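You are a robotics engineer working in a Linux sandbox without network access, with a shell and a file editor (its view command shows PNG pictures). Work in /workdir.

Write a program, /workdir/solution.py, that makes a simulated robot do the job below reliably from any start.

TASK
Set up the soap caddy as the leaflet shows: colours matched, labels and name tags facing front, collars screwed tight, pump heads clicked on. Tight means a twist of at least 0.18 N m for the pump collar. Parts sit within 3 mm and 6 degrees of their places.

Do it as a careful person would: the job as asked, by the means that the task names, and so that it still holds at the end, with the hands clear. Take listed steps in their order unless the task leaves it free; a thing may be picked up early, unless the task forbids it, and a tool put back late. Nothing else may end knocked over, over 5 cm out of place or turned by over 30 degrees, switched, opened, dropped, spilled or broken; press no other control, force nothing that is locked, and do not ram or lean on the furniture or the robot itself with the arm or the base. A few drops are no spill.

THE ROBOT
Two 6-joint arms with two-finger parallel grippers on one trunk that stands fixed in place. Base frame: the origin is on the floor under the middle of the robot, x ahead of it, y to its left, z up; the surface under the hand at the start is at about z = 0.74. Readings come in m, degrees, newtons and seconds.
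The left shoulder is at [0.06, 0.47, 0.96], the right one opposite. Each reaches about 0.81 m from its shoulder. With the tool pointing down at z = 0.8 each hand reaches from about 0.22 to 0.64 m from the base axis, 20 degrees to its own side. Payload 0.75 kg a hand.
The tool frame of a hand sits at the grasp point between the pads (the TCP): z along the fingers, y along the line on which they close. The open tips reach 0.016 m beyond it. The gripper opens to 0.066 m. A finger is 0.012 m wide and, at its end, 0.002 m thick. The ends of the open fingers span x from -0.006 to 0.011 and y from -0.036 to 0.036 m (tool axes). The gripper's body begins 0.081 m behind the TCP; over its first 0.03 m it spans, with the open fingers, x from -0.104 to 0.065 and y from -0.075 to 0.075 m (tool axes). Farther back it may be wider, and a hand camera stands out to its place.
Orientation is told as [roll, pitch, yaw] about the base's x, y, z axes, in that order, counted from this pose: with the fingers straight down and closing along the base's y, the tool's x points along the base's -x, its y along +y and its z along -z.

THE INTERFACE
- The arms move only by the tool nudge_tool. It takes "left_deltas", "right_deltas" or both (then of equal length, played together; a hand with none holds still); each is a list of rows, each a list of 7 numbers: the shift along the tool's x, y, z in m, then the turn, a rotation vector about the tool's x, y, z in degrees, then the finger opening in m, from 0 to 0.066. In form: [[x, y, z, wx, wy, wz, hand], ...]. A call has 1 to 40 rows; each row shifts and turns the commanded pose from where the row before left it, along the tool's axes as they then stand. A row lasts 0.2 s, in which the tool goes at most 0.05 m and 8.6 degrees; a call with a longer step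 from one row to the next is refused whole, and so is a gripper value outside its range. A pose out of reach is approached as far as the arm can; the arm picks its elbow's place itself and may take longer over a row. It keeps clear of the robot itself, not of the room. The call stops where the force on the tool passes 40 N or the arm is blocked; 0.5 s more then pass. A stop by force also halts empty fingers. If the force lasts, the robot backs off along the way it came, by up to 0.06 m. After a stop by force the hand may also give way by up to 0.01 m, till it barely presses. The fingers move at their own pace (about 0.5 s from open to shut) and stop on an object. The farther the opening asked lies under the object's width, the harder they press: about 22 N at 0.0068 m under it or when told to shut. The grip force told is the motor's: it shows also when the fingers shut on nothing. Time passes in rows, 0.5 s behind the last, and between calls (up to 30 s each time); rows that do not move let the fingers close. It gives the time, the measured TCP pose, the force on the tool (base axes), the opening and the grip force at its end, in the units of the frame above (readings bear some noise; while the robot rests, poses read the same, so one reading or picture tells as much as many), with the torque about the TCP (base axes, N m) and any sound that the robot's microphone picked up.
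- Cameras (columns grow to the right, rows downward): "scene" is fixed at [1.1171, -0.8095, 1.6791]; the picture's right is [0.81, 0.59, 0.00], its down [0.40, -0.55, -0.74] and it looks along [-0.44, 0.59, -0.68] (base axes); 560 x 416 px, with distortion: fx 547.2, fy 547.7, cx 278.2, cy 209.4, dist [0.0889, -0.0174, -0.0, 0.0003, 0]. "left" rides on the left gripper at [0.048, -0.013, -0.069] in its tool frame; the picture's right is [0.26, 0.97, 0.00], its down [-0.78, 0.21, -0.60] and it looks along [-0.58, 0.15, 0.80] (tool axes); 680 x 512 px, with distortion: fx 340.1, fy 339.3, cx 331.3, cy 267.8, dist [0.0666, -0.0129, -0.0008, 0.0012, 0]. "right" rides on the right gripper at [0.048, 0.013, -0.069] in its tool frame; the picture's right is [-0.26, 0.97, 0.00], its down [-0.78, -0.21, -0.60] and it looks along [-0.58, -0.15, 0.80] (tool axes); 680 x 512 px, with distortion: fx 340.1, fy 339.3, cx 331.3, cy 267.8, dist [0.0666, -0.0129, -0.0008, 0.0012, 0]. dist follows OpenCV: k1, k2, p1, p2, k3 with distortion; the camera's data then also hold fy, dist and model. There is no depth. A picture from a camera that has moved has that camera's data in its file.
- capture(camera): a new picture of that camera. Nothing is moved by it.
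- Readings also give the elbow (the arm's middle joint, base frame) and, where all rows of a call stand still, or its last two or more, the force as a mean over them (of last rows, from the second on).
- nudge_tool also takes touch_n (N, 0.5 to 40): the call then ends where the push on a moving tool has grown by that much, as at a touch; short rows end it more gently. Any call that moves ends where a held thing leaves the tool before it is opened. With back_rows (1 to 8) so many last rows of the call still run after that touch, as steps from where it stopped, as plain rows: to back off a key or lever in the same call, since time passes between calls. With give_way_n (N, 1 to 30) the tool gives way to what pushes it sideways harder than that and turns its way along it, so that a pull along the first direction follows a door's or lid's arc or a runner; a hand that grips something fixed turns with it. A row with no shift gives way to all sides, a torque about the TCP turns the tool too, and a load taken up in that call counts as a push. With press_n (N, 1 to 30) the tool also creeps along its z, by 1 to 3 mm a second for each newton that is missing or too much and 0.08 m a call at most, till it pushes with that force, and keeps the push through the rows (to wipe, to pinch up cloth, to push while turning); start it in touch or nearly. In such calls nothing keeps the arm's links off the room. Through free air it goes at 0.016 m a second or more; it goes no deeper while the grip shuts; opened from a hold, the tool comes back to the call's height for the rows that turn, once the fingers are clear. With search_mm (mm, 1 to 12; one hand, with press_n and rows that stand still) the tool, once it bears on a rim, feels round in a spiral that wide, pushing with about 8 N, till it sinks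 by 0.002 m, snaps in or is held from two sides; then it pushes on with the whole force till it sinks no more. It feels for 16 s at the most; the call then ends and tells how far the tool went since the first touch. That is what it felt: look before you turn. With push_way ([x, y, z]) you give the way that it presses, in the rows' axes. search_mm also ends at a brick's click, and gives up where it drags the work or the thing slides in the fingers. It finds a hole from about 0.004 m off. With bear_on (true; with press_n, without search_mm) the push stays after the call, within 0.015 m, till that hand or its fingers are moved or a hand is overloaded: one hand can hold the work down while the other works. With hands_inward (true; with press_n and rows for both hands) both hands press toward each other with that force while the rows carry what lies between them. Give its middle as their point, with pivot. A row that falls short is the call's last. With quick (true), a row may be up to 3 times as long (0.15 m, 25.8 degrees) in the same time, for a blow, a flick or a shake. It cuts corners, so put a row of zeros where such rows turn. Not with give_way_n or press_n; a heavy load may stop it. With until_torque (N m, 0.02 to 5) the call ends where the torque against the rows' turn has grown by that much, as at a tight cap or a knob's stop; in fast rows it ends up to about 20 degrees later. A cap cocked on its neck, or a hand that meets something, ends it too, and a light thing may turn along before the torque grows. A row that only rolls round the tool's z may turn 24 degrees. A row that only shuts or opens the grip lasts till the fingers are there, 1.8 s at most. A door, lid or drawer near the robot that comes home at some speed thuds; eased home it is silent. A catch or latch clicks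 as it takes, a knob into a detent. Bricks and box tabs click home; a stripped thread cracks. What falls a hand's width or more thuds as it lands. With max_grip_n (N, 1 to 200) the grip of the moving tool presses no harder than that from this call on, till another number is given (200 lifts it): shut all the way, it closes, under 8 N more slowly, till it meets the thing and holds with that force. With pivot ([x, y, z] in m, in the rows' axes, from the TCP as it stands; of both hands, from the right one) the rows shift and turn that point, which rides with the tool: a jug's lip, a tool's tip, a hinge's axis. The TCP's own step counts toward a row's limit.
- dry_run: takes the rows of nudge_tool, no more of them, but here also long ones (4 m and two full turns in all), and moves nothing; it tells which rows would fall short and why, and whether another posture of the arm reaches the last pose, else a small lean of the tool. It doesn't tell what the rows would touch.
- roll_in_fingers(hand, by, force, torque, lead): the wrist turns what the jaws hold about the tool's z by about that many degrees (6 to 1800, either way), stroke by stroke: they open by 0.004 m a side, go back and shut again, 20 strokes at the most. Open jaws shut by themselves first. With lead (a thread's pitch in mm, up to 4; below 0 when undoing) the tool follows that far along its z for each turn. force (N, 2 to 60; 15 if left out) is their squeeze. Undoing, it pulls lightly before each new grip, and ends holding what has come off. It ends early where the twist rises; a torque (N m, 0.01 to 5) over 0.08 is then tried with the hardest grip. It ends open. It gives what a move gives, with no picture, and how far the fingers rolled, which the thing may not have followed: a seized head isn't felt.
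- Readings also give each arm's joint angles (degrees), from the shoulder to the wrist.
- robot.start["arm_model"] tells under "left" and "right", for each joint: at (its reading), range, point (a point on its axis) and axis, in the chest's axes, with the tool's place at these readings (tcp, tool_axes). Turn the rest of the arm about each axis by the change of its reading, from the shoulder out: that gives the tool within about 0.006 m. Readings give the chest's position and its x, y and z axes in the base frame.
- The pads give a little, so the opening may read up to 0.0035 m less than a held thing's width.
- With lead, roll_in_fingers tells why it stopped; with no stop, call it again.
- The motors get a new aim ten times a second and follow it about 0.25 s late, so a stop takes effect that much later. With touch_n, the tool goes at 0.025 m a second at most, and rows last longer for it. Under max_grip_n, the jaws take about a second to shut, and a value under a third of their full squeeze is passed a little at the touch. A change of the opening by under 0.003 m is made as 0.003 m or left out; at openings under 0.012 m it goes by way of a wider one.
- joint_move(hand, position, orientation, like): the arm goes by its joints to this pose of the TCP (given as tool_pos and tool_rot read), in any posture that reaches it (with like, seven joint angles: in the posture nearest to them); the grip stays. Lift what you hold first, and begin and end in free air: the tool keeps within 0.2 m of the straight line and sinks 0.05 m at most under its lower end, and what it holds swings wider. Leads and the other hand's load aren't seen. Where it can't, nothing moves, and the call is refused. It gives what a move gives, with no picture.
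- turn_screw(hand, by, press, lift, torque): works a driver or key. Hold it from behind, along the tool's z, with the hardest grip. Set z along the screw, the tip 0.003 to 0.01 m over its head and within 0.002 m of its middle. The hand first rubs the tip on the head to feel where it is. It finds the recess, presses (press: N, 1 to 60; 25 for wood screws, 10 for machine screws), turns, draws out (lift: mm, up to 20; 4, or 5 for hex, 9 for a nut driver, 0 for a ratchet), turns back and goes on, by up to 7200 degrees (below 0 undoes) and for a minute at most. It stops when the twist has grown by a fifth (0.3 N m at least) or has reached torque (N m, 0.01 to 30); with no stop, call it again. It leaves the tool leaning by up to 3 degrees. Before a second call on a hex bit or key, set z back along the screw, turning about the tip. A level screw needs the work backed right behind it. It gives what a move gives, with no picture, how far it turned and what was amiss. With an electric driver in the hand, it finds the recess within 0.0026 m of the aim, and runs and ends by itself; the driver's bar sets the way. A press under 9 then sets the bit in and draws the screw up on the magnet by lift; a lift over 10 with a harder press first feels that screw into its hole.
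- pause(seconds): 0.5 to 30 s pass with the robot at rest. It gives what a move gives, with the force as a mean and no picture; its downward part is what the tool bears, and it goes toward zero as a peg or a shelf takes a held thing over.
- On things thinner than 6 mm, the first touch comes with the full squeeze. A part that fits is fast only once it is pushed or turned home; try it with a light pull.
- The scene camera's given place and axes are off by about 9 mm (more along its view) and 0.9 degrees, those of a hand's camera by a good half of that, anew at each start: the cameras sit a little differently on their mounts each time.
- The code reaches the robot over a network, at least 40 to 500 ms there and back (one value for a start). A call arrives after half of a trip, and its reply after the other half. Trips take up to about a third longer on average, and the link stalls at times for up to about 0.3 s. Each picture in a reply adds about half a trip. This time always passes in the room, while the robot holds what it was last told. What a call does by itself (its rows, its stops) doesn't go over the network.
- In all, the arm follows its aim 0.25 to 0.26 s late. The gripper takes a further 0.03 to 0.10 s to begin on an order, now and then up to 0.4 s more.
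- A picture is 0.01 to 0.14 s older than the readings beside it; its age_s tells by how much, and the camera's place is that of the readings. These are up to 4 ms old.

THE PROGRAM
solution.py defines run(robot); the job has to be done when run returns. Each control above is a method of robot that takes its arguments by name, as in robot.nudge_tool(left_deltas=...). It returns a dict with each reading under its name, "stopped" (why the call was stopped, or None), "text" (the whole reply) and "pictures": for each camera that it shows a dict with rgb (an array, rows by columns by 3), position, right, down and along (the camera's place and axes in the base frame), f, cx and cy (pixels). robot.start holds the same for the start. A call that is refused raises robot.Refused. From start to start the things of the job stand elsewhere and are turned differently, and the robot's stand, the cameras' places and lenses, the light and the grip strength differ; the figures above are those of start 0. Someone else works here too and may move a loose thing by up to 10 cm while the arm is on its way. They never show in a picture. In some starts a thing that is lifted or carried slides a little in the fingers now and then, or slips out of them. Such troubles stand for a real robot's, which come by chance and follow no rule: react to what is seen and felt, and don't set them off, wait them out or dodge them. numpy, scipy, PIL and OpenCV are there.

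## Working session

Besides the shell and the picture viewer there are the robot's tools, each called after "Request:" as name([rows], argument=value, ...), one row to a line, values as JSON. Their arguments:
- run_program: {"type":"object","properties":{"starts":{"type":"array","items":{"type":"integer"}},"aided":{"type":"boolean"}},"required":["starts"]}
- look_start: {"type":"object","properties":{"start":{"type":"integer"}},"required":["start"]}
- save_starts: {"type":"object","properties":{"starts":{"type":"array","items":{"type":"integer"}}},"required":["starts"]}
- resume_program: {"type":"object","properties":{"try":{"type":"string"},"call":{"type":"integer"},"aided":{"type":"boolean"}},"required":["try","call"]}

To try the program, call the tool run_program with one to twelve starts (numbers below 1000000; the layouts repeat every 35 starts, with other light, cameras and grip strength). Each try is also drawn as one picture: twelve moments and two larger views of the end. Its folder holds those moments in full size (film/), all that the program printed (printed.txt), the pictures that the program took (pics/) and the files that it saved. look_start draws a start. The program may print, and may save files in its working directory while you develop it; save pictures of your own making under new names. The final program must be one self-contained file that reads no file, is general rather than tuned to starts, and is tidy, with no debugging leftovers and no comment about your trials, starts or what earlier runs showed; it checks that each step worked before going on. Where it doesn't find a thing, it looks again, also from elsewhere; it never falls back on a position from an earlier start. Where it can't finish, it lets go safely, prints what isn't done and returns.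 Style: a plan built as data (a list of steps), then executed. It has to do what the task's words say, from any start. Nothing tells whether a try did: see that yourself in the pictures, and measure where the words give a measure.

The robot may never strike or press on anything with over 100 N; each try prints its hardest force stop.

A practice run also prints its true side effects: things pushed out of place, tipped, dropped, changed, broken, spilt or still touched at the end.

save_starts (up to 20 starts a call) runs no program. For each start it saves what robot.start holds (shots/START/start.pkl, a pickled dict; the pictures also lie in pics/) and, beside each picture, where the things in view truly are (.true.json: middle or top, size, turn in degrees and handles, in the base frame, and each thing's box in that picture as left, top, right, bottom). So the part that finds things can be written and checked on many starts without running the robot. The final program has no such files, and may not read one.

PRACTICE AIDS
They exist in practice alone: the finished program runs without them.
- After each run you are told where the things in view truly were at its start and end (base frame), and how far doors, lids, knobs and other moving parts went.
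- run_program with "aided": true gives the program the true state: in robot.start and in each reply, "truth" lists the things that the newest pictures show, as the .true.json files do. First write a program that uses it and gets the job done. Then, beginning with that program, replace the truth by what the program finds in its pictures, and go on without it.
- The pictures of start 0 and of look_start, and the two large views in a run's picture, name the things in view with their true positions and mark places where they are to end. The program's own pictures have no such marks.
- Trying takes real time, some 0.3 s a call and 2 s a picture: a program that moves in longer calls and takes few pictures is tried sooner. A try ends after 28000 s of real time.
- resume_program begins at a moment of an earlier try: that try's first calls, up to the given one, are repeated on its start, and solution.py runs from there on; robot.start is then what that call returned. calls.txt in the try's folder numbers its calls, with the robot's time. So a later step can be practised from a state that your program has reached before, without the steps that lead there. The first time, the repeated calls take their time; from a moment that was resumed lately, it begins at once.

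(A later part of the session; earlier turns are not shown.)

```bash
cd /workdir; cat dev/j_holds.py dev/e_parts.py
```

```text
# ---------------------------------------------------------------------- choosing an arm and a hold

ALL_ROUND, WEAK_COST, NARROW_COST = range(0, 360, 15), 3.0, 2.5
Grip = namedtuple("Grip", "point azimuths width depth cost", defaults=(0.0,))
GRIPS = {
    "pocket": [Grip((0, y, CADDY_TOP), ALL_ROUND, 0.0, 19) for y in (-7, 0, 7)],
    "tag": [Grip((0, 0, 30), (0, 180), 44.0, 4), Grip((0, 0, 30), (90, 270), 4.2, 4)],
    "bottle": [Grip((0, 0, 112.5), ALL_ROUND, 23.4, 3)],
    "pump": [Grip((0, 0, 122), ALL_ROUND, 13.2, 4)],
    "collar": [Grip((0, 0, 9), ALL_ROUND, 31.0, 4)],
    "clip": [Grip((0, 0, 8), (0, 180), 21.8, 3),
             Grip((-1.5, 0, 8), [a + b for a in (0, 180) for b in (-45, -32, -20, 20, 32, 45)], 25.5, 4, WEAK_COST),
             Grip((6.7, 3.1, 8), (70, 250), 38.4, 4, WEAK_COST), Grip((6.7, -3.1, 8), (110, 290), 38.4, 4, WEAK_COST)],
    "head": [Grip((0, 0, 9), [a + b for a in (0, 180) for b in range(-30, 31, 15)], 23.6, 4),
             Grip((0, 0, 9), (45, 135, 225, 315), 23.6, 4, 1.0)],
}
HOVER, APPROACH = 35.0, 60.0
RELAY_COST, PASS_COST, DEAR = 2.0, 3.5, 10.0
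STROKE_STEP, STROKE_OPENING, TAP_OPENING, CADDY_GYRATION = 5, 42.0, 45.0, 68.0
Hold = namedtuple("Hold", "tool point width opening cost is_weak", defaults=(False,))
Leg = namedtuple("Leg", "arm hold site cost passes", defaults=((),))


class Site(namedtuple("Site", "base seat way")):
    """A thing's pose on a base (or in the world), and the straight way by which it leaves, in its own axes."""

    @property
    def frame(self):
        return self.base.frame @ self.seat if self.base else self.seat


def hold_at(point, axes, width, depth, cost, is_weak=False):
    """A hold in a thing's frame: the point between the pads lies at a depth behind the fingers' tips."""
    return Hold(pose(point - axes @ (FINGERTIP - depth * UP), axes), np.array(point), width,
                min(width + 18, 60) if width else 0, cost, is_weak)


HOLDS = {kind: [hold_at(point, leaning(lean, azimuth, camera_up), width, depth,
                        cost + (lean / (35 if kind == "bottle" and not camera_up else 60)) ** 2, cost >= WEAK_COST)
                for point, azimuths, width, depth, cost in grips
                for azimuth, lean, camera_up in itertools.product(azimuths, range(0, 73, 6), (False, True))]
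         for kind, grips in GRIPS.items()}
HOLDS.update({kind: HOLDS[kind] + [hold._replace(opening=hold.width + 9, cost=hold.cost + NARROW_COST)
                                   for hold in HOLDS[kind]] for kind in ("collar", "clip", "head")})
PASSING_HOLDS = [hold_at((0, 0, 18) - axes[:, 2] * (0, 14, 10), axes, 4.2, 4, 0)
                 for axes in (leaning(lean, 90, False) for lean in range(90, 271, 30))]


def hold_costs(arm, room, holds, sites, checked=True):
    """What it costs an arm to have a thing at each site with each hold; endless where it can't.
    A weak hold will do on open ground only. The hand may graze the margin round its balls at a price."""
    stops = np.array([[site.frame, site.frame @ pose(site.way), raised(site.frame, HOVER)] for site in sites])
    joints, costs = arm.solve(stops[:, None] @ np.array([hold.tool for hold in holds])[:, None])
    twist = np.ptp(joints, axis=2).max(-1)
    costs = np.where(twist < 1.2, costs.max(-1) + 0.5 * twist ** 2, np.inf) + [hold.cost for hold in holds]
    costs[np.ix_([site.base is not None for site in sites], [hold.is_weak for hold in holds])] = np.inf
    openings = np.array([hold.opening for hold in holds])
    for opening in set(openings) if checked else ():
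        pairs = np.argwhere(np.isfinite(costs) & (openings == opening))
        for batch in np.array_split(pairs, len(pairs) // 500 + 1) if len(pairs) else ():
            balls = arm.balls(joints[tuple(batch.T)][:, :2].reshape(-1, 6), opening)
            links, hand = [room.gaps(part, enough).reshape(-1, 2).min(1)
                           for part, enough in zip(np.split(balls, [LINK_BALLS], axis=1), (12.0, 0.5))]
            costs[tuple(batch.T)] += np.where(np.minimum(links, hand + 1.3) < 0, np.inf,
                                              0.03 * (12 - links) ** 2 + (0.5 - hand) ** 2)
    return costs


def thinned(choices, most):
    """Of an arm's holds that can be used and differ in azimuth alone, keep the cheapest few."""
    kept = []
    for arm, holds, costs in choices:
        counts, picks = Counter(), []
        for k in np.argsort(costs)[:np.isfinite(costs).sum()]:
            sort = (holds[k].width, *holds[k].tool[2, :3].round(2))
            counts[sort] += 1
            picks += [k] * (counts[sort] <= most)
        kept.append((arm, [holds[k] for k in picks], costs[picks]))
    return kept


def cheapest(legs):
    return min(legs, key=lambda leg: leg.cost)


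def best_legs(choices, room, sites, checked=True):
    """For each site the cheapest leg, out of choices of an arm, its holds and what they cost elsewhere."""
    legs = [Leg(None, None, site, np.inf) for site in sites]
    for arm, holds, elsewhere in choices:
        if holds:
            for k, costs in enumerate(hold_costs(arm, room, holds, sites, checked) + elsewhere):
                if costs.min() < legs[k].cost:
                    legs[k] = Leg(arm, holds[costs.argmin()], sites[k], costs.min())
    return legs


def choices_at(arms, room, kind, site, failed=()):
    """Each arm with the holds and what they cost at a site; they cost more for being like those that have failed."""
    axes = np.array([hold.tool[:3, :3] for hold in HOLDS[kind]])
    shunned = sum(2 * np.exp(((axes * hold.tool[:3, :3]).sum((1, 2)) - 3) / 0.08) for hold in failed)
    return [(arm, HOLDS[kind], hold_costs(arm, room, HOLDS[kind], [site])[0] + shunned) for arm in arms]


def plan_carry(arms, room, kind, fetch, goals, rests, relays=3):
    """The first leg of the best way to one of the goals, given the choices for fetching the thing. The way may
    lead by rests, where the thing is put down and taken anew. If there is none, the cost is endless."""
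    best = cheapest(best_legs(thinned(fetch, 24), room, goals))
    if best.cost < RELAY_COST + 2 or not rests():
        return best
    fetch, bring = thinned(fetch, 2), thinned(choices_at(arms, room, kind, goals[0]), 2)
    hopes = [first.cost + second.cost + RELAY_COST
             for first, second in zip(best_legs(fetch, room, rests(), False), best_legs(bring, room, rests(), False))]
    order = [k for k in np.argsort(hopes) if np.isfinite(hopes[k])]
    while order and hopes[order[0]] < best.cost - 0.3:
        sites, order = [rests()[k] for k in order[:60]], order[60:]
        for first, second in zip(best_legs(fetch, room, sites), best_legs(bring, room, sites)):
            best = cheapest([best, first._replace(cost=first.cost + second.cost + RELAY_COST)])
    if best.cost < DEAR or relays < 2:
        return best
    by_bearing = {(leg.arm, leg.site.base, round(yaw_of(leg.site.frame) / 30)): leg
                  for leg in sorted(best_legs(fetch, room, rests()), key=lambda leg: -leg.cost) if leg.cost < best.cost}
    firsts = list(by_bearing.values())
    if not firsts:
        return best
    costs = {arm: hold_costs(arm, room, HOLDS[kind], [leg.site for leg in firsts])
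             + [[leg.cost + RELAY_COST] for leg in firsts] for arm in arms}
    second = plan_carry(arms, room, kind, [(arm, HOLDS[kind], costs[arm].min(0)) for arm in arms], goals, rests,
                        relays - 1)
    if second.cost < best.cost:
        first = firsts[costs[second.arm][:, [hold is second.hold for hold in HOLDS[kind]]].argmin()]
        return first._replace(cost=second.cost)
    return best


def easiest(arms, room, kind, site):
    return best_legs([(arm, HOLDS[kind], 0) for arm in arms], room, [site])[0]


def plan_passes(first, last):
    """The leg on which a tag goes from one leg's arm and hold to another's, from hand to hand in the air."""
    if not np.isfinite(first.cost + last.cost):
        return Leg(None, None, last.site, np.inf)

    def crowding(holds):
        ways = np.array([hold.tool[:3, 2] for hold in (first.hold, *holds, last.hold)])
        return (ways[1:] * ways[:-1]).sum(1).max()

    others = min(itertools.product(PASSING_HOLDS, repeat=1 if first.arm is last.arm else 2), key=crowding)
    return Leg(first.arm, first.hold, last.site, first.cost + last.cost + PASS_COST, (*others, last.hold))


def plan_tap(arms, room, site, point, way):
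    """The arm, and the hold in which a closing fingertip comes along a way to a point of a thing at a site."""
    holds, leans, rolls = [], range(0, 61, 10), range(-42, 43, 7)
    for lean, azimuth, roll, camera_up in itertools.product(leans, ALL_ROUND, rolls, (False, True)):
        axes = leaning(lean, azimuth, camera_up) @ about("x", roll)
        along = way @ axes[:, 1]
        if abs(along) > 0.7 and way @ axes[:, 2] > 0:
            holds.append(hold_at(point + np.sign(along) * TAP_OPENING / 2 * axes[:, 1], axes, 0, 0, 3 - 3 * abs(along)))
    wide, narrow = [[hold._replace(opening=opening) for hold in holds] for opening in (OPEN, TAP_OPENING - 5)]
    return best_legs([(arm, wide, hold_costs(arm, room, narrow, [site])[0]) for arm in arms], room, [site])[0]


def blade_points(opening):
    """Points all over the fingers' blades, in the tool's frame."""
    edges = np.vstack([np.linspace(*solid, 60) for solid in fingers(opening, [BLADE]).solids])
    return np.linspace(edges, np.roll(edges, 1, axis=1), 7).reshape(-1, 3)


def touching_opening(thing, tool, margin=0.0):
    """The opening at which the fingers of a tool at a pose come within a margin of a thing."""
    least, tool = TAP_OPENING - 12, inverse(thing.frame) @ tool
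    return next((opening for opening in np.arange(OPEN, least, -0.25)
                 if thing.shape.distance(carry(tool, blade_points(opening))).min() < margin), least)


def plan_meeting(giver, room, hold):
    """The joint angles at which an arm best offers what it has, for the other arm to take with a hold; or None."""
    taker, chance, count = giver.other, np.random.default_rng(0), 6000
    middle = (giver.shoulder.frame[1, 3] + taker.shoulder.frame[1, 3]) / 2
    frames = np.tile(np.eye(4), (count, 1, 1))
    frames[:, :3, :3] = Rotation.from_quat(chance.normal(size=(count, 4))).as_matrix()
    frames[:, :3, 3] = chance.uniform((-30, middle - 60, 130), (60, middle + 60, 230), (count, 3))
    (giving, costs), (taking, more) = [
        arm.solve(frames[:, None] @ np.array([tool, tool @ pose(-APPROACH * UP)]))
        for arm, tool in ((giver, inverse(giver.held.local)), (taker, hold.tool))]
    costs = costs.max(1) + more.max(1) + 0.05 * ((giving[:, 0] - giver.joints) ** 2).sum(1)
    costs += 2 * (np.ptp(giving, axis=1).max(1) + np.ptp(taking, axis=1).max(1))
    for k in np.argsort(costs)[:np.isfinite(costs).sum()]:
        hands = giver.balls(giving[k], giver.hold.opening), taker.balls(taking[k], hold.opening)
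        if room.gaps(np.array(hands)).min() > 20 and Room([], hands[0][0]).gaps(hands[1]).min() > 0:
            return giving[k, 0]
    return None


def free_spots(room, kind, frames):
    """Sites at those of the frames where a thing stands free, however it is turned."""
    reach = np.linalg.norm(SHAPES[kind].start[:, :2], axis=1).max()
    skin = np.vstack([circle(radius, z)[::2] for radius in (reach, reach / 2, 0)
                      for z in np.arange(10, SHAPES[kind].start[:, 2].max() + 25, 14)])
    gaps = room.gaps(np.array([np.c_[carry(frame, skin), np.full(len(skin), 8.5)] for frame in frames]))
    return [Site(None, frame @ upright(0, 0, 0, yaw), 25 * UP) for frame, gap in zip(frames, gaps) if gap > 0
            for yaw in range(0, 360, 30)]


def plan_stroke(arms, room, centre):
    """The arm and the tool poses, STROKE_STEP apart, for the longest easy clockwise turn of a collar."""
    best, count = (0, None, None), 360 // STROKE_STEP
    for arm, lean, camera_up in itertools.product(arms, range(0, 61, 6), (False, True)):
        tools = np.array([pose(centre + 8 * UP - axes @ (FINGERTIP - 4 * UP), axes) for axes in (
            leaning(lean, -STROKE_STEP * k, camera_up) for k in range(count))])
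        joints, costs = arm.solve(tools)
        costs = np.maximum(costs, arm.solve(raised(tools, HOVER))[1])
        able = np.isfinite(costs)
        if able.any():
            costs[able] += np.where(room.gaps(arm.balls(joints[able], STROKE_OPENING), enough=2.0) > 0, 0, np.inf)
        costs[np.abs(joints - np.roll(joints, 1, axis=0)).max(1) > 0.3] = np.inf
        for first in np.flatnonzero(np.isfinite(costs)):
            span = (first + np.arange(count // 2 + 1)) % count
            span = span[np.isfinite(costs[span].cumsum())]
            worth = (len(span) - 1) / (1 + 0.5 * costs[span].mean() + (lean / 60) ** 2)
            if worth > best[0]:
                best = (worth, arm, pose(-centre) @ tools[span])
    return best[1:]


def pocket_holds():
    """The holds in which shut fingers fit into a pocket, each with how far they may go from there toward
    its walls at -x and -y, and toward those at +x and +y."""
    blades, holds = blade_points(0), []
    for hold in HOLDS["pocket"]:
        inside = carry(hold.tool, blades)
        inside = inside[inside[:, 2] < CADDY_TOP, :2]
        if np.abs(inside).max() < POCKET_HALF - 2.5 and tilt_of(hold.tool) > 131:
            holds.append((hold, -POCKET_HALF - inside.min(0), POCKET_HALF - inside.max(0)))
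    return holds


def pulls_toward(caddy, target):
    """Pulls at the caddy's pockets: how far off the target each leaves it, the pocket and the pull in the
    caddy's axes, the walls that the fingers bear on, and the caddy's pose after it."""
    wanted = step_between(np.eye(4), inverse(caddy.frame) @ target)[[0, 1, 5]] * [1, 1, CADDY_GYRATION]
    for pocket in np.array([(POCKET_X, y) for y in (-PITCH, 0, PITCH)]):
        walls = np.zeros(2)
        for _ in range(3):
            x, y = pocket + POCKET_HALF * walls
            effect = np.linalg.pinv([[1, 0, -y / CADDY_GYRATION], [0, 1, x / CADDY_GYRATION]])
            pull = np.linalg.lstsq(effect, wanted, rcond=None)[0]
            walls = np.sign(pull) * (np.abs(unit(pull)) > 0.4)
        for share in (1, 0.75, 0.55, 0.4, 0.25):
            step = share * effect @ pull
            end = caddy.frame @ upright(*step[:2], 0, np.degrees(step[2] / CADDY_GYRATION))
            if abs(step[2]) < 0.35 * CADDY_GYRATION:
                yield size(wanted - step), pocket, share * pull, walls, upright(*end[:2, 3], 0, yaw_of(end))


def plan_pull(arms, room, caddy, target):
    """The best pull of the caddy toward a pose: its leg, the fingers' way to the pocket's wall, the pull
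    from there, and the caddy's pose after it."""
    rim = skin_of("caddy", np.eye(4), 4.0)
    rim, holds, best = rim[np.abs(rim[:, 2] - 8) < 2], pocket_holds(), (np.inf,)

    def clearance(frame):
        return room.gaps(np.c_[carry(frame, rim), np.zeros(len(rim))][None])[0]

    for left_over, pocket, pull, walls, end in sorted(pulls_toward(caddy, target), key=lambda option: option[0]):
        if left_over < best[0] and clearance(end) > min(2, clearance(caddy.frame)):
            site = Site(caddy, upright(*pocket, 0), np.r_[pull + 12 * walls, 0])
            leg = best_legs([(arm, [hold for hold, _, _ in holds], 0) for arm in arms], room, [site])[0]
            if left_over + 2 * leg.cost < best[0]:
                low, high = next(slacks for hold, *slacks in holds if hold is leg.hold)
                slack = np.where(walls > 0, high, low) * abs(walls)
                best = (left_over + 2 * leg.cost, leg, np.r_[slack, 0], np.r_[pull, 0], end)
    if not np.isfinite(best[0]):
        raise Trouble("the caddy is out of reach")
    return best[1:]


# ---------------------------------------------------------------------- the kit

COLOURS = ("teal", "orange", "purple")
TONES = {"teal": unit([0, -1, 0.1]), "orange": unit([0, 0.8, -0.6]), "purple": unit([0, 0.3, 0.95]),
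         "caddy": unit([0, 0.75, -0.65]), "tray": unit([0, 0.75, -0.65]), "head": -BRIGHT}
PITCH, POCKET_X, POCKET_HALF, SLOT_X, CADDY_TOP = 72.0, -10.0, 25.4, 35.1, 34.0
TRAY_HALF, TRAY_FLOOR, BOTTLE_TOP = (150.0, 135.0), 4.0, 119.0
TRAYS = np.array([(50.0, -290.0), (50.0, 290.0)])
FIXTURES = [("tray", upright(*middle, 0), ((0.3, 0.3, 0.05), 0.05)) for middle in TRAYS] + [
    ("leaflet", np.eye(4), ((2, 2, 0.05), (0.05, 0.05, 0.5))),
    ("rack", upright(-62, 290, 0), ((0.5, 0.5, 0.05), (0.05, 0.05, 0.2))),
    *[("pump", upright(-62, 290 + y, 8), ((1.5, 1.5, 0.2), (1, 1, 0))) for y in (-PITCH, 0, PITCH)]]
LOOSE_PARTS = [("caddy", None), *itertools.product(("bottle", "tag", "clip"), COLOURS),
               *itertools.product(("head", "collar", "holder"), [None] * 3)]


def kit_shapes():
    slab = box(-45.2, 45.2, -112.2, 112.2, 0, CADDY_TOP)
    holes = [ring for y in (-PITCH, 0, PITCH) for ring in (
        rounded(POCKET_HALF, POCKET_HALF, 6.1, CADDY_TOP, POCKET_X, y),
        box(SLOT_X - 2.2, SLOT_X + 2.2, y - 22.3, y + 22.3, 0, CADDY_TOP)[1])]
    label = np.array([(25, 16.8, 92.3), (25, -16.8, 92.3), (25, -16.8, 44.8), (25, 16.8, 44.8)])
    nozzle = [circle(radius, x)[:, [2, 0, 1]] + [0, 0, z] for radius, x, z in ((5.3, 8, 16.9), (3.05, 39.5, 14.2))]
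    prong = np.array([(5.3, 10.9), (-8.4, 10.9), (-11.3, 9.8), (-7.3, 7.15), (6.5, 7.15)])
    corner = np.array([(11.6, 6), (5.3, 10.9), (6.5, 7.15)])
    sheet = [np.array([(x, 210.3, z), (x - 2, 210.3, z), (x - 2, -210.3, z), (x, -210.3, z)])
             for x, z in ((-99.5, 4.4), (-251.3, 265.1))]
    return {
        "caddy": Shape([slab], [(slab[1], 1)] + [(ring, -1) for ring in holes]),
        "tray": Shape([[rounded(*TRAY_HALF, 11.8, z) for z in (0, 9.8)]]),
        "rack": Shape([box(-17.1, 17.1, -112.2, 112.2, 114.4, 118.4)], creases=True),
        "holder": Shape([box(-4, 4, -24, 24, 0, 12)]),
        "leaflet": Shape([sheet]),
        "bottle": Shape([[rounded(25, 25, 9.5, 0), rounded(25, 25, 9.5, 97.9), circle(13, 105)],
                         turned((11.7, 103), (11.7, BOTTLE_TOP))], [(circle(9.6, BOTTLE_TOP), -1), (label, 1)]),
        "tag": Shape([box(-2, 2, -22, 22, 0, 36)], creases=True),
        "pump": Shape([turned((12.1, 111.5), (12.1, 113.1)), turned((6.6, 113.1), (6.6, 128.5)),
                       turned((3.9, 128.5), (3.9, 142), (3.1, 143)), turned((2, 70), (8, 83.4), (8, 111.5)),
                       turned((2, 0), (2, 70))], [(circle(12.1, 113.1), 0)]),
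        "collar": Shape([turned((15.8, 0), (15.8, 14.8), (15.1, 16))], [(circle(6.5, 16), 0), (circle(15.1, 16), 0)]),
        "head": Shape([turned((11.8, 0), (11.8, 16)), turned((13, 16), (13, 18.9), (11, 21)), nozzle]),
        "clip": Shape([prism(piece[::way] * [1, way], 0, 12) for piece in (prong, corner) for way in (1, -1)]
                      + [prism([(11.6, 6), (6.5, 7.15), (6.5, -7.15), (11.6, -6)], 0, 12),
                         box(10.6, 24.7, -3.6, 3.6, 0, 12)]),
    }


SHAPES = kit_shapes()


def block(half_x, half_y, low, high, radius=0.0, x=0.0, y=0.0, slope=0.0):
    """An upright block with rounded sides, as its frame, its half sizes and the sides' radius."""
    return (pose((x, y, 0), about("y", slope)) @ upright(0, 0, (low + high) / 2),
            np.array([half_x, half_y, (high - low) / 2]), radius)


def rod(radius, low, high):
    return block(radius, radius, low, high, radius)


BULK = {
    "caddy": [block(45.2, 112.2, 0, CADDY_TOP)],
    "tray": [],
    "holder": [block(6, 26, 0, 12)],
    "rack": [block(17.1, 112.2, 114, 118.4)] + [block(17.1, 3, 0, 114, y=y) for y in (-109.2, 109.2)],
    "leaflet": [block(5, 213, 0, 309, x=-98, slope=-30.2)],
    "bottle": [block(25, 25, 0, 101, 6), rod(12, 101, BOTTLE_TOP)],
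    "tag": [block(2.1, 22, 0, 36)],
    "pump": [rod(2, 0, 70), rod(8, 70, 111.5), rod(12.1, 111.5, 113.1), rod(6.6, 113.1, 128.5), rod(3.9, 128.5, 143)],
    "collar": [rod(15.8, 0, 16)],
    "head": [rod(13, 0, 21), block(15, 4.5, 11, 21, x=25)],
    "clip": [block(11.5, 10.9, 0, 12), block(7, 3.6, 0, 12, x=17.7)],
}
```

```bash
cd /workdir; ls runs | tail -50; for d in runs/*_start320 runs/*_start321; do echo $d; grep -a -n -A22 "press 9" $d/log.txt | grep -a -v "held\b" | cut -c1-260 | tail -42; done
```

```text
069_start226
069_start228
069_start229
069_start230
069_start233
069_start235
069_start236
069_start237
069_start239
069_start242
070_start236
071_start236
072_start236
073_start236
074_start300
074_start301
074_start302
074_start303
074_start304
074_start305
074_start306
074_start307
074_start308
074_start309
074_start310
074_start311
075_start312
075_start313
075_start315
075_start316
075_start317
075_start318
075_start319
075_start320
075_start321
075_start322
075_start323
076_start1000
076_start1001
076_start1002
076_start1003
076_start1004
076_start1005
076_start1006
076_start1007
076_start1008
076_start1009
076_start1010
076_start1011
999_off
runs/075_start320
501:      press 9 [-0.47  0.31  0.44  0.63 -0.06  0.21] t=1414.7 F=[ 1.4 -3.7 13.2] M=[ 0.04 -0.16  0.03] w=23.7/26.3 FINE B(-59.1,-68.7) c(-0.7,1.0,124 y2) h(-0.3,0.0,138 y2 t2)
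502-   look 250 held2 [np.float64(0.53), np.float64(0.47), np.float64(0.44), np.float64(0.48)] [-1.03 -0.14 -0.4  -0.89  0.07  0.32]
503-      ease [-0.42 -2.28] [-0.28 -2.79  3.15  2.6   0.05  0.2 ] [-0.42 -2.28 -0.  ] FINE B(-59.1,-68.7 t1) c(0.3,-0.0,124 y2 t1) h(0.7,-0.0,137 y2 t2)
504-      spout -12 [ 9.  7. 12.  8.  8. 12.  3.  4.  1. -0.  2. -1.  2.  3.  0.  3.  4.]
505-   look 252 held2 [np.float64(0.55), np.float64(0.51), np.float64(0.51), np.float64(0.52)] [-1.03 -0.17 -0.44  8.08  0.57 10.23]
506-      ease [-2.85 -2.69] [ -0.45  -6.38   7.73   2.96  -0.45 -12.52] [-2.85 -2.69 -0.  ] FINE B(-58.1,-69.7 t2) c(1.3,-1.1,124 y3 t2) h(2.7,-2.3,137 y3 t2)
507-   look 254 held2 [np.float64(0.54), np.float64(0.53), np.float64(0.49), np.float64(0.43)] [-0.91 -0.23 -0.54  8.55  0.99 10.44]
508-      ease [-2.63  0.51] [ -0.52  -4.66  12.32   1.56  -0.33 -12.83] [-2.63  0.51 -0.  ] FINE B(-58.1,-70.7 t2) c(1.3,-2.1,124 y3 t2) h(2.7,-3.3,137 y3 t2)
509-   look 256 held2 [np.float64(0.52), np.float64(0.2), np.float64(0.16), np.float64(0.41)] [-0.87 -0.26 -0.53  9.14  1.29 10.93]
510-      ease [-0.44  0.49] [ -0.51  -4.26  13.42   1.67   0.77 -13.93] [-0.44  0.49 -0.  ] FINE B(-59.1,-70.7 t2) c(0.3,-2.1,124 y3 t2) h(0.7,-2.2,137 y3 t2)
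511-      home [  0.84  -4.14  13.43   1.57   1.2  -13.8 ] t=1426.3 F=[-0.5  1.4 -0.6] M=[-0.01  0.08  0.01] w=23.5/26.0 truth-belief [-0.12  4.32  0.86]
512-      relaxed t=1428.7 F=[ 0.6  0.1 -1.4] M=[ 0.    0.06 -0.01] w=23.5/26.3 FINE B(-59.1,-70.7 t2) c(0.3,-2.1,124 y3 t2) h(0.7,-2.2,138 y3 t2)
513-   look 257 sighted tool [ 0.22  0.43  0.11  0.11 -0.06  0.05] l  0.1s
514-   seated [ 0.04 -0.14  0.8  -0.4   0.32  2.21] truth-belief [-1.07 -0.48  0.21] 811 TRUE c(-1,-1,-8d) c(2,0,1d) c(1,0,1d) h(-0,-1,3d)
515-SAVED s26 call 812
516-STEP 26 see that the orange lock clip sits right call 812 t 1432.0 cpu 216
517-   review teal clip
518-   look 258 locate tool [ 0.05 -0.38  0.04 -0.11 -0.01 -0.01] r caddy:0.87 teal clip:0.35 0.7s
519-   look 259 locate tool [ 0.11 -0.12 -0.21 -0.13 -0.05 -0.02] r caddy:0.77 0.3s
520-   look 260 locate tool [ 0.32 -0.29  0.21 -0.07 -0.16  0.03] l caddy:0.75 0.3s
521-   look 261 survey tool [-0.22 -0.19 -0.25 -0.13  0.04  0.01] r tray:0.91 leaflet:0.98 caddy:0.74 0.3s
522-   look 262 survey tool [-0.05 -0.16  0.03 -0.08  0.01 -0.01] r tray:0.84 leaflet:0.82 caddy:0.78 0.3s
523-   look 263 survey tool [ 0.15 -0.81  0.15 -0.13 -0.07 -0.01] r tray:0.92 tray:0.95 leaflet:0.74 caddy:0.79 0.3s
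runs/075_start321
559-      relaxed t=1717.4 F=[-1.2  3.1 -0.9] M=[-0.08 -0.09 -0.02] w=23.8/32.7 FINE B(-54.1,-41.0) c(0.4,1.2,124 y2) h(-0.2,0.4,137 y2 t1)
560-   look 288 sighted tool [ 0.18 -0.22  0.72 -0.1  -0.07  0.01] l caddy:1.00 teal clip:0.12 0.7s
561-   seated [-0.06  0.06 -0.01 -0.02 -0.22  1.3 ] truth-belief [-0.07  0.75 -0.05] 913 TRUE c(1,1,14d) c(0,0,2d) c(0,1,-1d) h(1,1,1d) h(-0,0,2d)
562-SAVED s28 call 914
563-STEP 28 see that the purple lock clip sits right call 914 t 1721.7 cpu 243
564-   look 289 locate tool [ 0.16 -0.02  0.01 -0.02 -0.04 -0.02] l caddy:0.77 teal clip:0.06 0.6s
565-   check purple clip [ 0.17  0.71 -0.1   0.01  0.07 -2.11] truth-belief [-0.58  0.28 -0.26] TRUE c(1,1,14d) c(0,0,2d) c(0,1,-1d) h(1,1,1d) h(-0,0,2d)
566-SAVED s29 call 918
567-STEP 29 click a head onto the purple bottle call 918 t 1729.8 cpu 244
568-== head left lean 12 az 150 up w23.6 cost 0.16 [-56.98  30.77 145.43] passes 0
569-   look 290 sighted tool [-0.09 -0.31  0.39 -0.04  0.03 -0.  ] l  0.1s
570-   look 291 sighted tool [-0.02  0.05  0.24  0.03  0.01 -0.02] l  0.1s
571-   look 292 grasp tool [ 0.19  0.04  0.39  0.04 -0.05 -0.02] l  0.1s
573-   look 295 held2 [np.float64(0.82), np.float64(0.78), np.float64(0.73), np.float64(0.77)] [ 1.66 -0.24 -1.98  0.53  0.87 -0.27]
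574-   look 296 line_up tool [ 0.09  0.07 -0.2  -0.01  0.01  0.02] l caddy:0.80 head:0.92 0.5s
575-      own [-0.49  0.15 22.35 -0.27 -0.12  0.18] [ 1.64 -0.26 -1.97  0.51  0.64 -0.28] truth-belief [-0.11  0.79 -1.4 ]
576-   look 297 line_up tool [ 0.01 -0.09  0.14 -0.03 -0.02  0.  ] r caddy:0.88 head:0.53 0.4s
577-      obs [-0.86  0.3  21.22 -0.19  0.15  0.27] [ 1.03 -0.23 -0.92  0.46  0.38 -0.37] truth-belief [ 0.19  0.69 -0.17]
--
583:      press 9 [ 0.54  0.6  -0.44 -0.08 -0.28  0.19] t=1783.0 F=[ 3.6 -3.8 16.2] M=[ 0.01 -0.01  0.01] w=24.1/33.2 FINE B(-57.7,31.2) c(0.3,0.4,124 y0) h(0.8,0.6,138 y1)
584-   look 299 held2 [np.float64(0.7), np.float64(0.67), np.float64(0.64), np.float64(0.67)] [ 1.56 -0.3  -0.55  0.26  1.02 -0.31]
585-      ease [ 0.89 -0.39] [ 1.21 -0.07 -0.56 -0.49 -0.66  0.18] [ 0.89 -0.39 -0.  ] FINE B(-57.7,31.2) c(0.3,0.4,124 y0) h(0.8,0.6,137 y1)
586-      home [ 1.22  0.01 -0.56 -0.52 -0.67  0.09] t=1784.2 F=[-1.6  0.9 -0.2] M=[ 0.   -0.04 -0.01] w=24.1/33.0 truth-belief [-0.86  0.83  0.44]
587-      relaxed t=1787.2 F=[-0.8  0.5  0. ] M=[ 0.03 -0.02  0.01] w=24.1/32.9 FINE B(-57.7,31.2) c(0.3,0.4,124 y0) h(0.8,0.6,137 y1)
588-   look 300 sighted tool [-0.05  0.    0.33 -0.01  0.01 -0.01] l caddy:0.81 0.4s
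589-   seated [ 0.12  0.04 -0.35 -0.02  0.09  0.42] truth-belief [0.13 0.38 0.39] 956 TRUE c(1,1,14d) c(0,0,2d) c(0,0,0d) h(1,1,1d) h(-0,0,2d) h(1,1,1d)
590-SAVED s30 call 957
591-STEP 30 see that the teal bottle's head faces front call 957 t 1790.4 cpu 250
592-   look 301 locate tool [ 0.07 -0.25  0.15 -0.11 -0.12 -0.1 ] r caddy:0.69 0.4s
593-   check head [ 0.46 -0.18 -0.05 -0.44 -0.64  0.72] truth-belief [-0.38  1.21 -0.29] TRUE c(1,1,14d) c(0,0,2d) c(0,0,0d) h(1,1,1d) h(-0,0,2d) h(1,1,1d)
594-SAVED s31 call 961
595-STEP 31 see that the orange bottle's head faces front call 961 t 1804.3 cpu 250
596-   look 302 locate tool [ 0.14  0.2   0.79  0.11 -0.12 -0.01] r caddy:0.76 0.7s
597-   check head [ 0.18  0.46  0.32  0.39 -0.71  0.87] truth-belief [ 0.15  1.07 -0.48] TRUE c(1,1,14d) c(0,0,2d) c(0,0,0d) h(1,1,1d) h(-0,0,2d) h(1,1,1d)
598-SAVED s32 call 965
599-STEP 32 see that the purple bottle's head faces front call 965 t 1807.9 cpu 251
600-   look 303 locate tool [ 0.21 -0.52 -0.2  -0.08 -0.1   0.  ] l caddy:0.79 teal clip:0.09 0.6s
601-   check head [ 0.33  0.1   0.38 -0.09  0.11  0.5 ] truth-belief [-0.02  0.6  -0.3 ] TRUE c(1,1,14d) c(0,0,2d) c(0,0,0d) h(1,1,1d) h(-0,0,2d) h(1,1,1d)
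602-SAVED s33 call 969
603-STEP 33 see that the purple lock clip is still on call 969 t 1819.5 cpu 252
604-   look 304 locate tool [ 0.16 -0.08  0.27 -0.02 -0.08 -0.04] l caddy:0.81 0.4s
605-   confirm purple clip [ 0.33  0.06 -0.    0.    0.   -0.55] truth-belief [-0.44  0.57 -0.31] FINE B(-57.7,30.2) c(0.3,0.4,124 y0) h(0.8,0.6,138 y1) TRUE c(1,1,14d) c(0,0,2d) c(0,0,0d) h(1,1,1d) h(-0,0,2d) h(1,1,1d)
```

```bash
cd /workdir; cat dev/x_dbg.py; cat exp/full.py
```

```text
import pickle, time, os, sys, traceback
np.set_printoptions(precision=2,suppress=True,linewidth=220)
D=np.degrees
import builtins
def print(*a,**k):
    with open('log.txt','a') as f: builtins.print(*a,file=f,**k)
def say(*a): print('FAILED',*a); builtins.print(*a)
def mm(x): return np.r_[x[:3],D(x[3:])]
NPIC=[0]; LOOKS=[]
def overlay(shot,things,name,k=1):
    im=shot.view.rgb.copy()
    for t in things:
        if getattr(t,'lost',False) or not shot.may_show(t): continue
        for p in shot.outline(t,spacing=5.).pixels: cv2.circle(im,tuple((p*8).astype(int)),5,(255,0,0) if getattr(t,'colour',0)!='orange' else (0,0,255),-1,cv2.LINE_AA,3)
    NPIC[0]+=1; cv2.putText(im,f'{NPIC[0]} {name}',(5,20),0,.6,(255,255,0),2)
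    cv2.imwrite(f'o{NPIC[0]:03d}.jpg',im[...,::-1],[1,92])
_note=Arm.note; LOG=[]
_aim_at=Arm.aim_at
def aim_at(self,aim): self._abs=aim.copy(); _aim_at(self,aim)
Arm.aim_at=aim_at
def save_log(): pickle.dump(LOG,open('log.pkl','wb'))
def note(self,reply):
    _note(self,reply); LOG.append((self.side,self.joints,np.array(reply[self.side+'_ft_force']),np.array(reply[self.side+'_moment']),getattr(self,'_abs',None),self.ways.copy(),str(self.held),reply['time'])); self._abs=None
    extra=[l for l in reply['text'].split('\n') if not l.startswith(('left_','right_','time','chest','right joints','left joints','stops so far'))]
    if extra: print('      !',reply['time'],extra)
Arm.note=note
def state(a): s=a.side; r=a.reply; return f"t={r['time']} F={np.array(r[s+'_ft_force'])} M={np.array(r[s+'_moment'])} w={a.width:.1f}/{r[s+'_finger_force']}"
def kit_of(truth):
    b=np.mean([t['centre'] for t in truth if t['name']=='square pump bottle'],0)*1000; p=np.mean([t['centre'] for t in truth if t['name']=='dip tube pump'],0)*1000
    d=p-b; yaw=np.arctan2(d[1],d[0])-np.arctan2(580,-22); R=spin([0,0,yaw]); o=b+R@[40,290,0]; o[2]=740
    return pose(o,R)
def dbg_survey(cell,shots):
    for sh in shots: overlay(sh,cell.things,'survey')
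_look=Cell.look
def look(cell,arm,name=None,things=None):
    name=name or sys._getframe(1).f_code.co_name
    t=time.process_time(); before=arm.frame; m=_look(cell,arm)
    print('   look',NPIC[0]+1,name,'tool',mm(step_between(before,arm.frame)),arm.side[0],' '.join(f'{k}:{v:.2f}' for k,v in m.items() if v<.5 or k in(arm.held,arm.other.held) or k.kind=='caddy' or (name=='survey' and k.kind in('tray','rack','leaflet'))),f'{time.process_time()-t:.1f}s')
    overlay(cell.last_shot,cell.things,name); back=inverse(arm.camera.frame)
    LOOKS.append(dict(n=NPIC[0],call=cell.robot.r_calls(),side=arm.side,width=arm.width,tool=back@arm.frame,cam=arm.camera.frame,things=[(t.kind,t.colour,back@t.frame,m.get(t),t is arm.held) for t in cell.things])); pickle.dump(LOOKS[-1],open('looks.pkl','ab')); return m
Cell.look=lambda cell,arm,things=None: look(cell,arm,sys._getframe(1).f_code.co_name,things)
def save_state(cell,name):
    r=cell.robot; cell.robot=None; cell.last_shot=None
    for a in cell.arms.values(): a.robot=None; a.reply={k:v for k,v in a.reply.items() if k!='pictures'}
    import copy
    pickle.dump(dump(cell),open(name+'.pkl','wb')); cell.robot=r
    for a in cell.arms.values(): a.robot=r
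    print('SAVED',name,'call',r.calls)
def dump(cell):
    import io
    class P(pickle.Pickler):
        def persistent_id(self,o):
            if isinstance(o,type) and globals().get(o.__name__) is o and o.__module__==Cell.__module__: return ('class',o.__name__)
            if isinstance(o,Shape):
                for k,v in SHAPES.items():
                    if v is o: return ('shape',k)
    f=io.BytesIO(); P(f).dump(cell); return f.getvalue()
def load_state(path,robot):
    import io
    class U(pickle.Unpickler):
        def persistent_load(self,p): return globals()[p[1]] if p[0]=='class' else SHAPES[p[1]]
    cell=U(io.BytesIO(pickle.load(open(path,'rb')))).load(); cell.robot=robot
    for a in cell.arms.values(): a.robot=robot; a.other=cell.arms['left' if a.side=='right' else 'right']
    return cell
class Counted:
    def __init__(s,r): s.r=r; s.calls=0; s.start=r.start; s.Refused=r.Refused
    def r_calls(s): return s.calls
    def __getattr__(s,n):
        f=getattr(s.r,n)
        def g(**k):
            r=f(**k); s.calls+=1
            if r.get('truth') and 'pictures' in r and r['pictures']: s.truth=r['truth']
            return r
        return g
def sweep(cell,arm,T): cell.travel(arm,arm.solve(T)[0])
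def rel(a,b,T=np.eye(4)): return mm(step_between(T,inverse(b.frame)@a.frame))
def see(cell,a,P,d,rise,az=None,name='see',**k):
    q=cell.viewpoint(a,np.array(P,float),d,rise,[] if az is None else [about('z',az)[:,1]],**k); cell.travel(a,q); return look(cell,a,name)
def calib(cell):
    for a,g in((cell.arms['right'],-1),(cell.arms['left'],1)):
        a.relax()
        see(cell,a,(50,g*290,10),330,70,spare=140); see(cell,a,(60,g*260,10),260,55,90,spare=140); see(cell,a,(30,g*40,30),260,55); see(cell,a,(20,g*290,30),260,60,0,spare=140)

def desc(leg,t):
    z=-(t.frame@leg.hold.tool)[:3,2]; return f"{leg.arm.side} lean {D(np.arccos(min(z[2],1))):.0f} az {D(np.arctan2(z[1],z[0]))%360:.0f} {'up' if leg.hold.tool[2,0]>0 else 'down'} w{leg.hold.width} cost {leg.cost:.2f}"
def inhand(a): return rel(a.held,a.tool,inverse(a.hold.tool))
NAME=dict(tag='name tag',bottle='square pump bottle',pump='dip tube pump',collar='pump collar',head='press-on pump head',clip='lock clip')
MID=dict(tag=(0,0,18),bottle=(0,0,59.5),pump=(0,0,71.5),collar=(0,0,8),head=(13.3,0,10.5),clip=(6.7,0,6))
def err(cell,t):
    c=[(carry(inverse(cell.K),1000*np.array(u['centre']))-carry(t.frame,MID[t.kind]),u) for u in getattr(cell.robot,'truth',[]) if u['name']==NAME[t.kind]]
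    if not c: return 'no truth'
    e,u=min(c,key=lambda x:size(x[0])); return f"truth-belief {e}"
def dbg_shot(cell,arm,shot,name,*a):
    overlay(shot,cell.things,name); print('   look',NPIC[0],name,*a)
def dbg_held(cell,arm,shots,*a):
    for sh in shots: overlay(sh,cell.things,'held')
    print('   look',NPIC[0],'held'+'2'*(len(shots)-1),*a)
def put_in(cell,t,c):
    leg=cell.fetch(t,cell.places(t.kind,c)); cell.deposit(leg.arm,leg.site)
def tr(cell,*ts):
    out=[]
    for t in ts:
        c=[carry(inverse(cell.K),1000*np.array(u['centre'])) for u in cell.robot.truth if u['name']==NAME[t.kind]]
        out.append(f"{t.kind} {min(c,key=lambda x:size(x-carry(t.frame,MID[t.kind]))).round(1) if c else None}")
    return ' '.join(out)
def yaws(cell,arm,force=False):
    if not YAWS or not cell.robot.start.get('truth') or not any(t.parent for t in cell.all('clip')): return ''
    old=cell.robot.truth; cell.robot.capture(camera='scene'); out=[]; T=cell.robot.truth; cell.robot.truth=old
    P=[(carry(inverse(cell.K),1000*np.array(u['centre'])),u) for u in T]; B=[(p,u) for p,u in P if u['name']==NAME['bottle']]
    for p,u in sorted(P,key=lambda x:(x[1]['name'],x[0][1])):
        if u['name'] in (NAME['clip'],NAME['head']) and p[2]>70 and B:
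            q,v=min(B,key=lambda b:abs(b[0][1]-p[1])); k='clip' if 'clip' in u['name'] else 'head'; a=u['yaw']-90-yaw_of(cell.K)
            d=p-about('z',a)@MID[k]-q; out.append(f"{k[0]}({d[0]:.0f},{d[1]:.0f},{u['yaw']-v['yaw']:.0f}d)")
    return 'TRUE '+' '.join(out)
YAWS=True
Thing.failed_holds=[]

def fine(cell,b):
    if not YAWS or not cell.robot.start.get('truth'): return ''
    old=cell.robot.truth; cell.robot.capture(camera='scene'); T=cell.robot.truth; cell.robot.truth=old
    P=[(carry(inverse(cell.K),1000*np.array(u['centre'])),u) for u in T]; B=[(p,u) for p,u in P if u['name']==NAME['bottle']]
    if not B: return ''
    q,v=min(B,key=lambda x:size((x[0]-b.frame[:3,3])[:2])); out=[f"FINE B({q[0]:.1f},{q[1]:.1f} t{v['tilt']})"]
    for k in ('clip','head'):
        for p,u in P:
            if u['name']==NAME[k] and size((p-q)[:2])<35:
                d=p-about('z',u['yaw']-90-yaw_of(cell.K))@MID[k]-q+(0,0,59.5); out.append(f"{k[0]}({d[0]:.1f},{d[1]:.1f},{d[2]:.0f} y{u['yaw']-v['yaw']:.0f} t{u['tilt']})")
    return ' '.join(out).replace(' t0','')
Thing.steps_turned=0
_attempt=Job.attempt
def attempt(cell,step):
    k=PLAN.index(step)
    print('STEP',k,step.text,'call',cell.robot.calls,'t',max(a.reply['time'] for a in cell.arms.values()),'cpu',round(time.process_time()))
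    trouble=_attempt(cell,step)
    if not trouble: save_state(cell,f's{k+1}')
    return trouble
Job.attempt=attempt
def run(robot):
    robot=Counted(robot); first=0
    if RESUME:
        first,robot.calls=RESUME[1:]; cell=load_state(RESUME[0],robot)
    else:
        cell=Job(robot,find_kit(robot.start['pictures']['scene']))
        cell.K=kit_of(robot.start['truth']) if 'truth' in robot.start else np.eye(4)
    robot.truth=robot.start.get('truth',[])
    cell.work(PLAN[first:LAST+1])
    print('DONE','call',robot.calls,'t',max(a.reply['time'] for a in cell.arms.values()),'cpu',round(time.process_time()))
```

```bash
cd /workdir; sed -n '792,812p' runs/075_start320/calls.txt | cut -c1-330; sed -n '488,502p' runs/075_start320/log.txt | cut -c1-250; ls runs/075_start320 | grep -v jpg | head -60
```

```text
792 1418.3 s nudge_tool
793 1419.1 s joint_move
794 1419.2 s capture
795 1419.3 s capture
796 1420.6 s capture
797 1421.8 s nudge_tool
798 1422.6 s joint_move
799 1422.7 s capture
800 1422.8 s capture
801 1424.1 s capture
802 1425.5 s nudge_tool
803 1426.3 s joint_move
804 1426.3 s capture
805 1426.5 s capture
806 1427.9 s capture
807 1428.7 s joint_move
808 1428.8 s capture
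809 1429.8 s nudge_tool
810 1432.0 s nudge_tool
811 1432.0 s capture
812 1432.2 s capture
   look 243 grasp tool [ 0.08 -0.15  0.05  0.07 -0.07 -0.14] l  0.1s
   look 244 held [np.float64(0.85), np.float64(0.82), np.float64(0.76), np.float64(0.78)] [-1.09  0.04 -0.31 -1.1  -1.02 -1.05]
      spout -24 [17. 20. 25. 22. 21. 19. 17. 16. 16. 13. 16. 14. 15. 18. 15. 18. 21.]
   look 246 held2 [np.float64(0.56), np.float64(0.34), np.float64(0.31), np.float64(0.59)] [-1.08 -0.06 -0.37 -0.37 -0.62  0.38]
   look 247 line_up tool [ 0.39  0.07 -0.14 -0.02 -0.03  0.04] l head:0.71 0.2s
      own [-1.62  2.27 14.01  0.86  0.68  0.24] [-0.98 -0.14 -0.48 -0.44 -0.38  0.03] truth-belief [-0.3   0.3   0.04]
   look 248 line_up tool [-0.17 -0.15  0.15  0.   -0.01  0.07] r caddy:0.73 head:0.56 0.3s
      obs [-1.76  2.38 14.04  0.73 -0.01  0.03] [-0.89 -0.13 -0.59 -0.68 -1.05  0.15] truth-belief [-0.06  0.18 -0.14]
      reach [-1.53  1.05 17.91  0.26  0.21 -0.18]
      down [-0.3   0.08 10.94  0.2   0.02 -0.05]
      press 3 [-0.05 -0.39  8.76  0.15 -0.08 -0.1 ] t=1413.0 F=[-1.1  1.6  5.9] M=[0.11 0.01 0.05] w=23.7/26.0 
      press 6 [ 0.09 -0.11  5.18  0.37 -0.13  0.17] t=1413.8 F=[-2.9  5.6  9.8] M=[-0.16 -0.13 -0.05] w=23.7/25.6 FINE B(-59.1,-68.7) c(-0.7,0.0,124 y2) h(-0.3,0.0,142 y2 t2)
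      ! 1414.7 ['heard: snap']
      press 9 [-0.47  0.31  0.44  0.63 -0.06  0.21] t=1414.7 F=[ 1.4 -3.7 13.2] M=[ 0.04 -0.16  0.03] w=23.7/26.3 FINE B(-59.1,-68.7) c(-0.7,1.0,124 y2) h(-0.3,0.0,138 y2 t2)
   look 250 held2 [np.float64(0.53), np.float64(0.47), np.float64(0.44), np.float64(0.48)] [-1.03 -0.14 -0.4  -0.89  0.07  0.32]
calls.txt
film
film.png
log.txt
looks.pkl
pics
printed.txt
s1.pkl
s10.pkl
s11.pkl
s12.pkl
s13.pkl
s14.pkl
s15.pkl
s16.pkl
s17.pkl
s18.pkl
s19.pkl
s2.pkl
s20.pkl
s21.pkl
s22.pkl
s23.pkl
s24.pkl
s25.pkl
s26.pkl
s3.pkl
s37.pkl
s4.pkl
s5.pkl
s6.pkl
s7.pkl
s8.pkl
s9.pkl
solution.py
```

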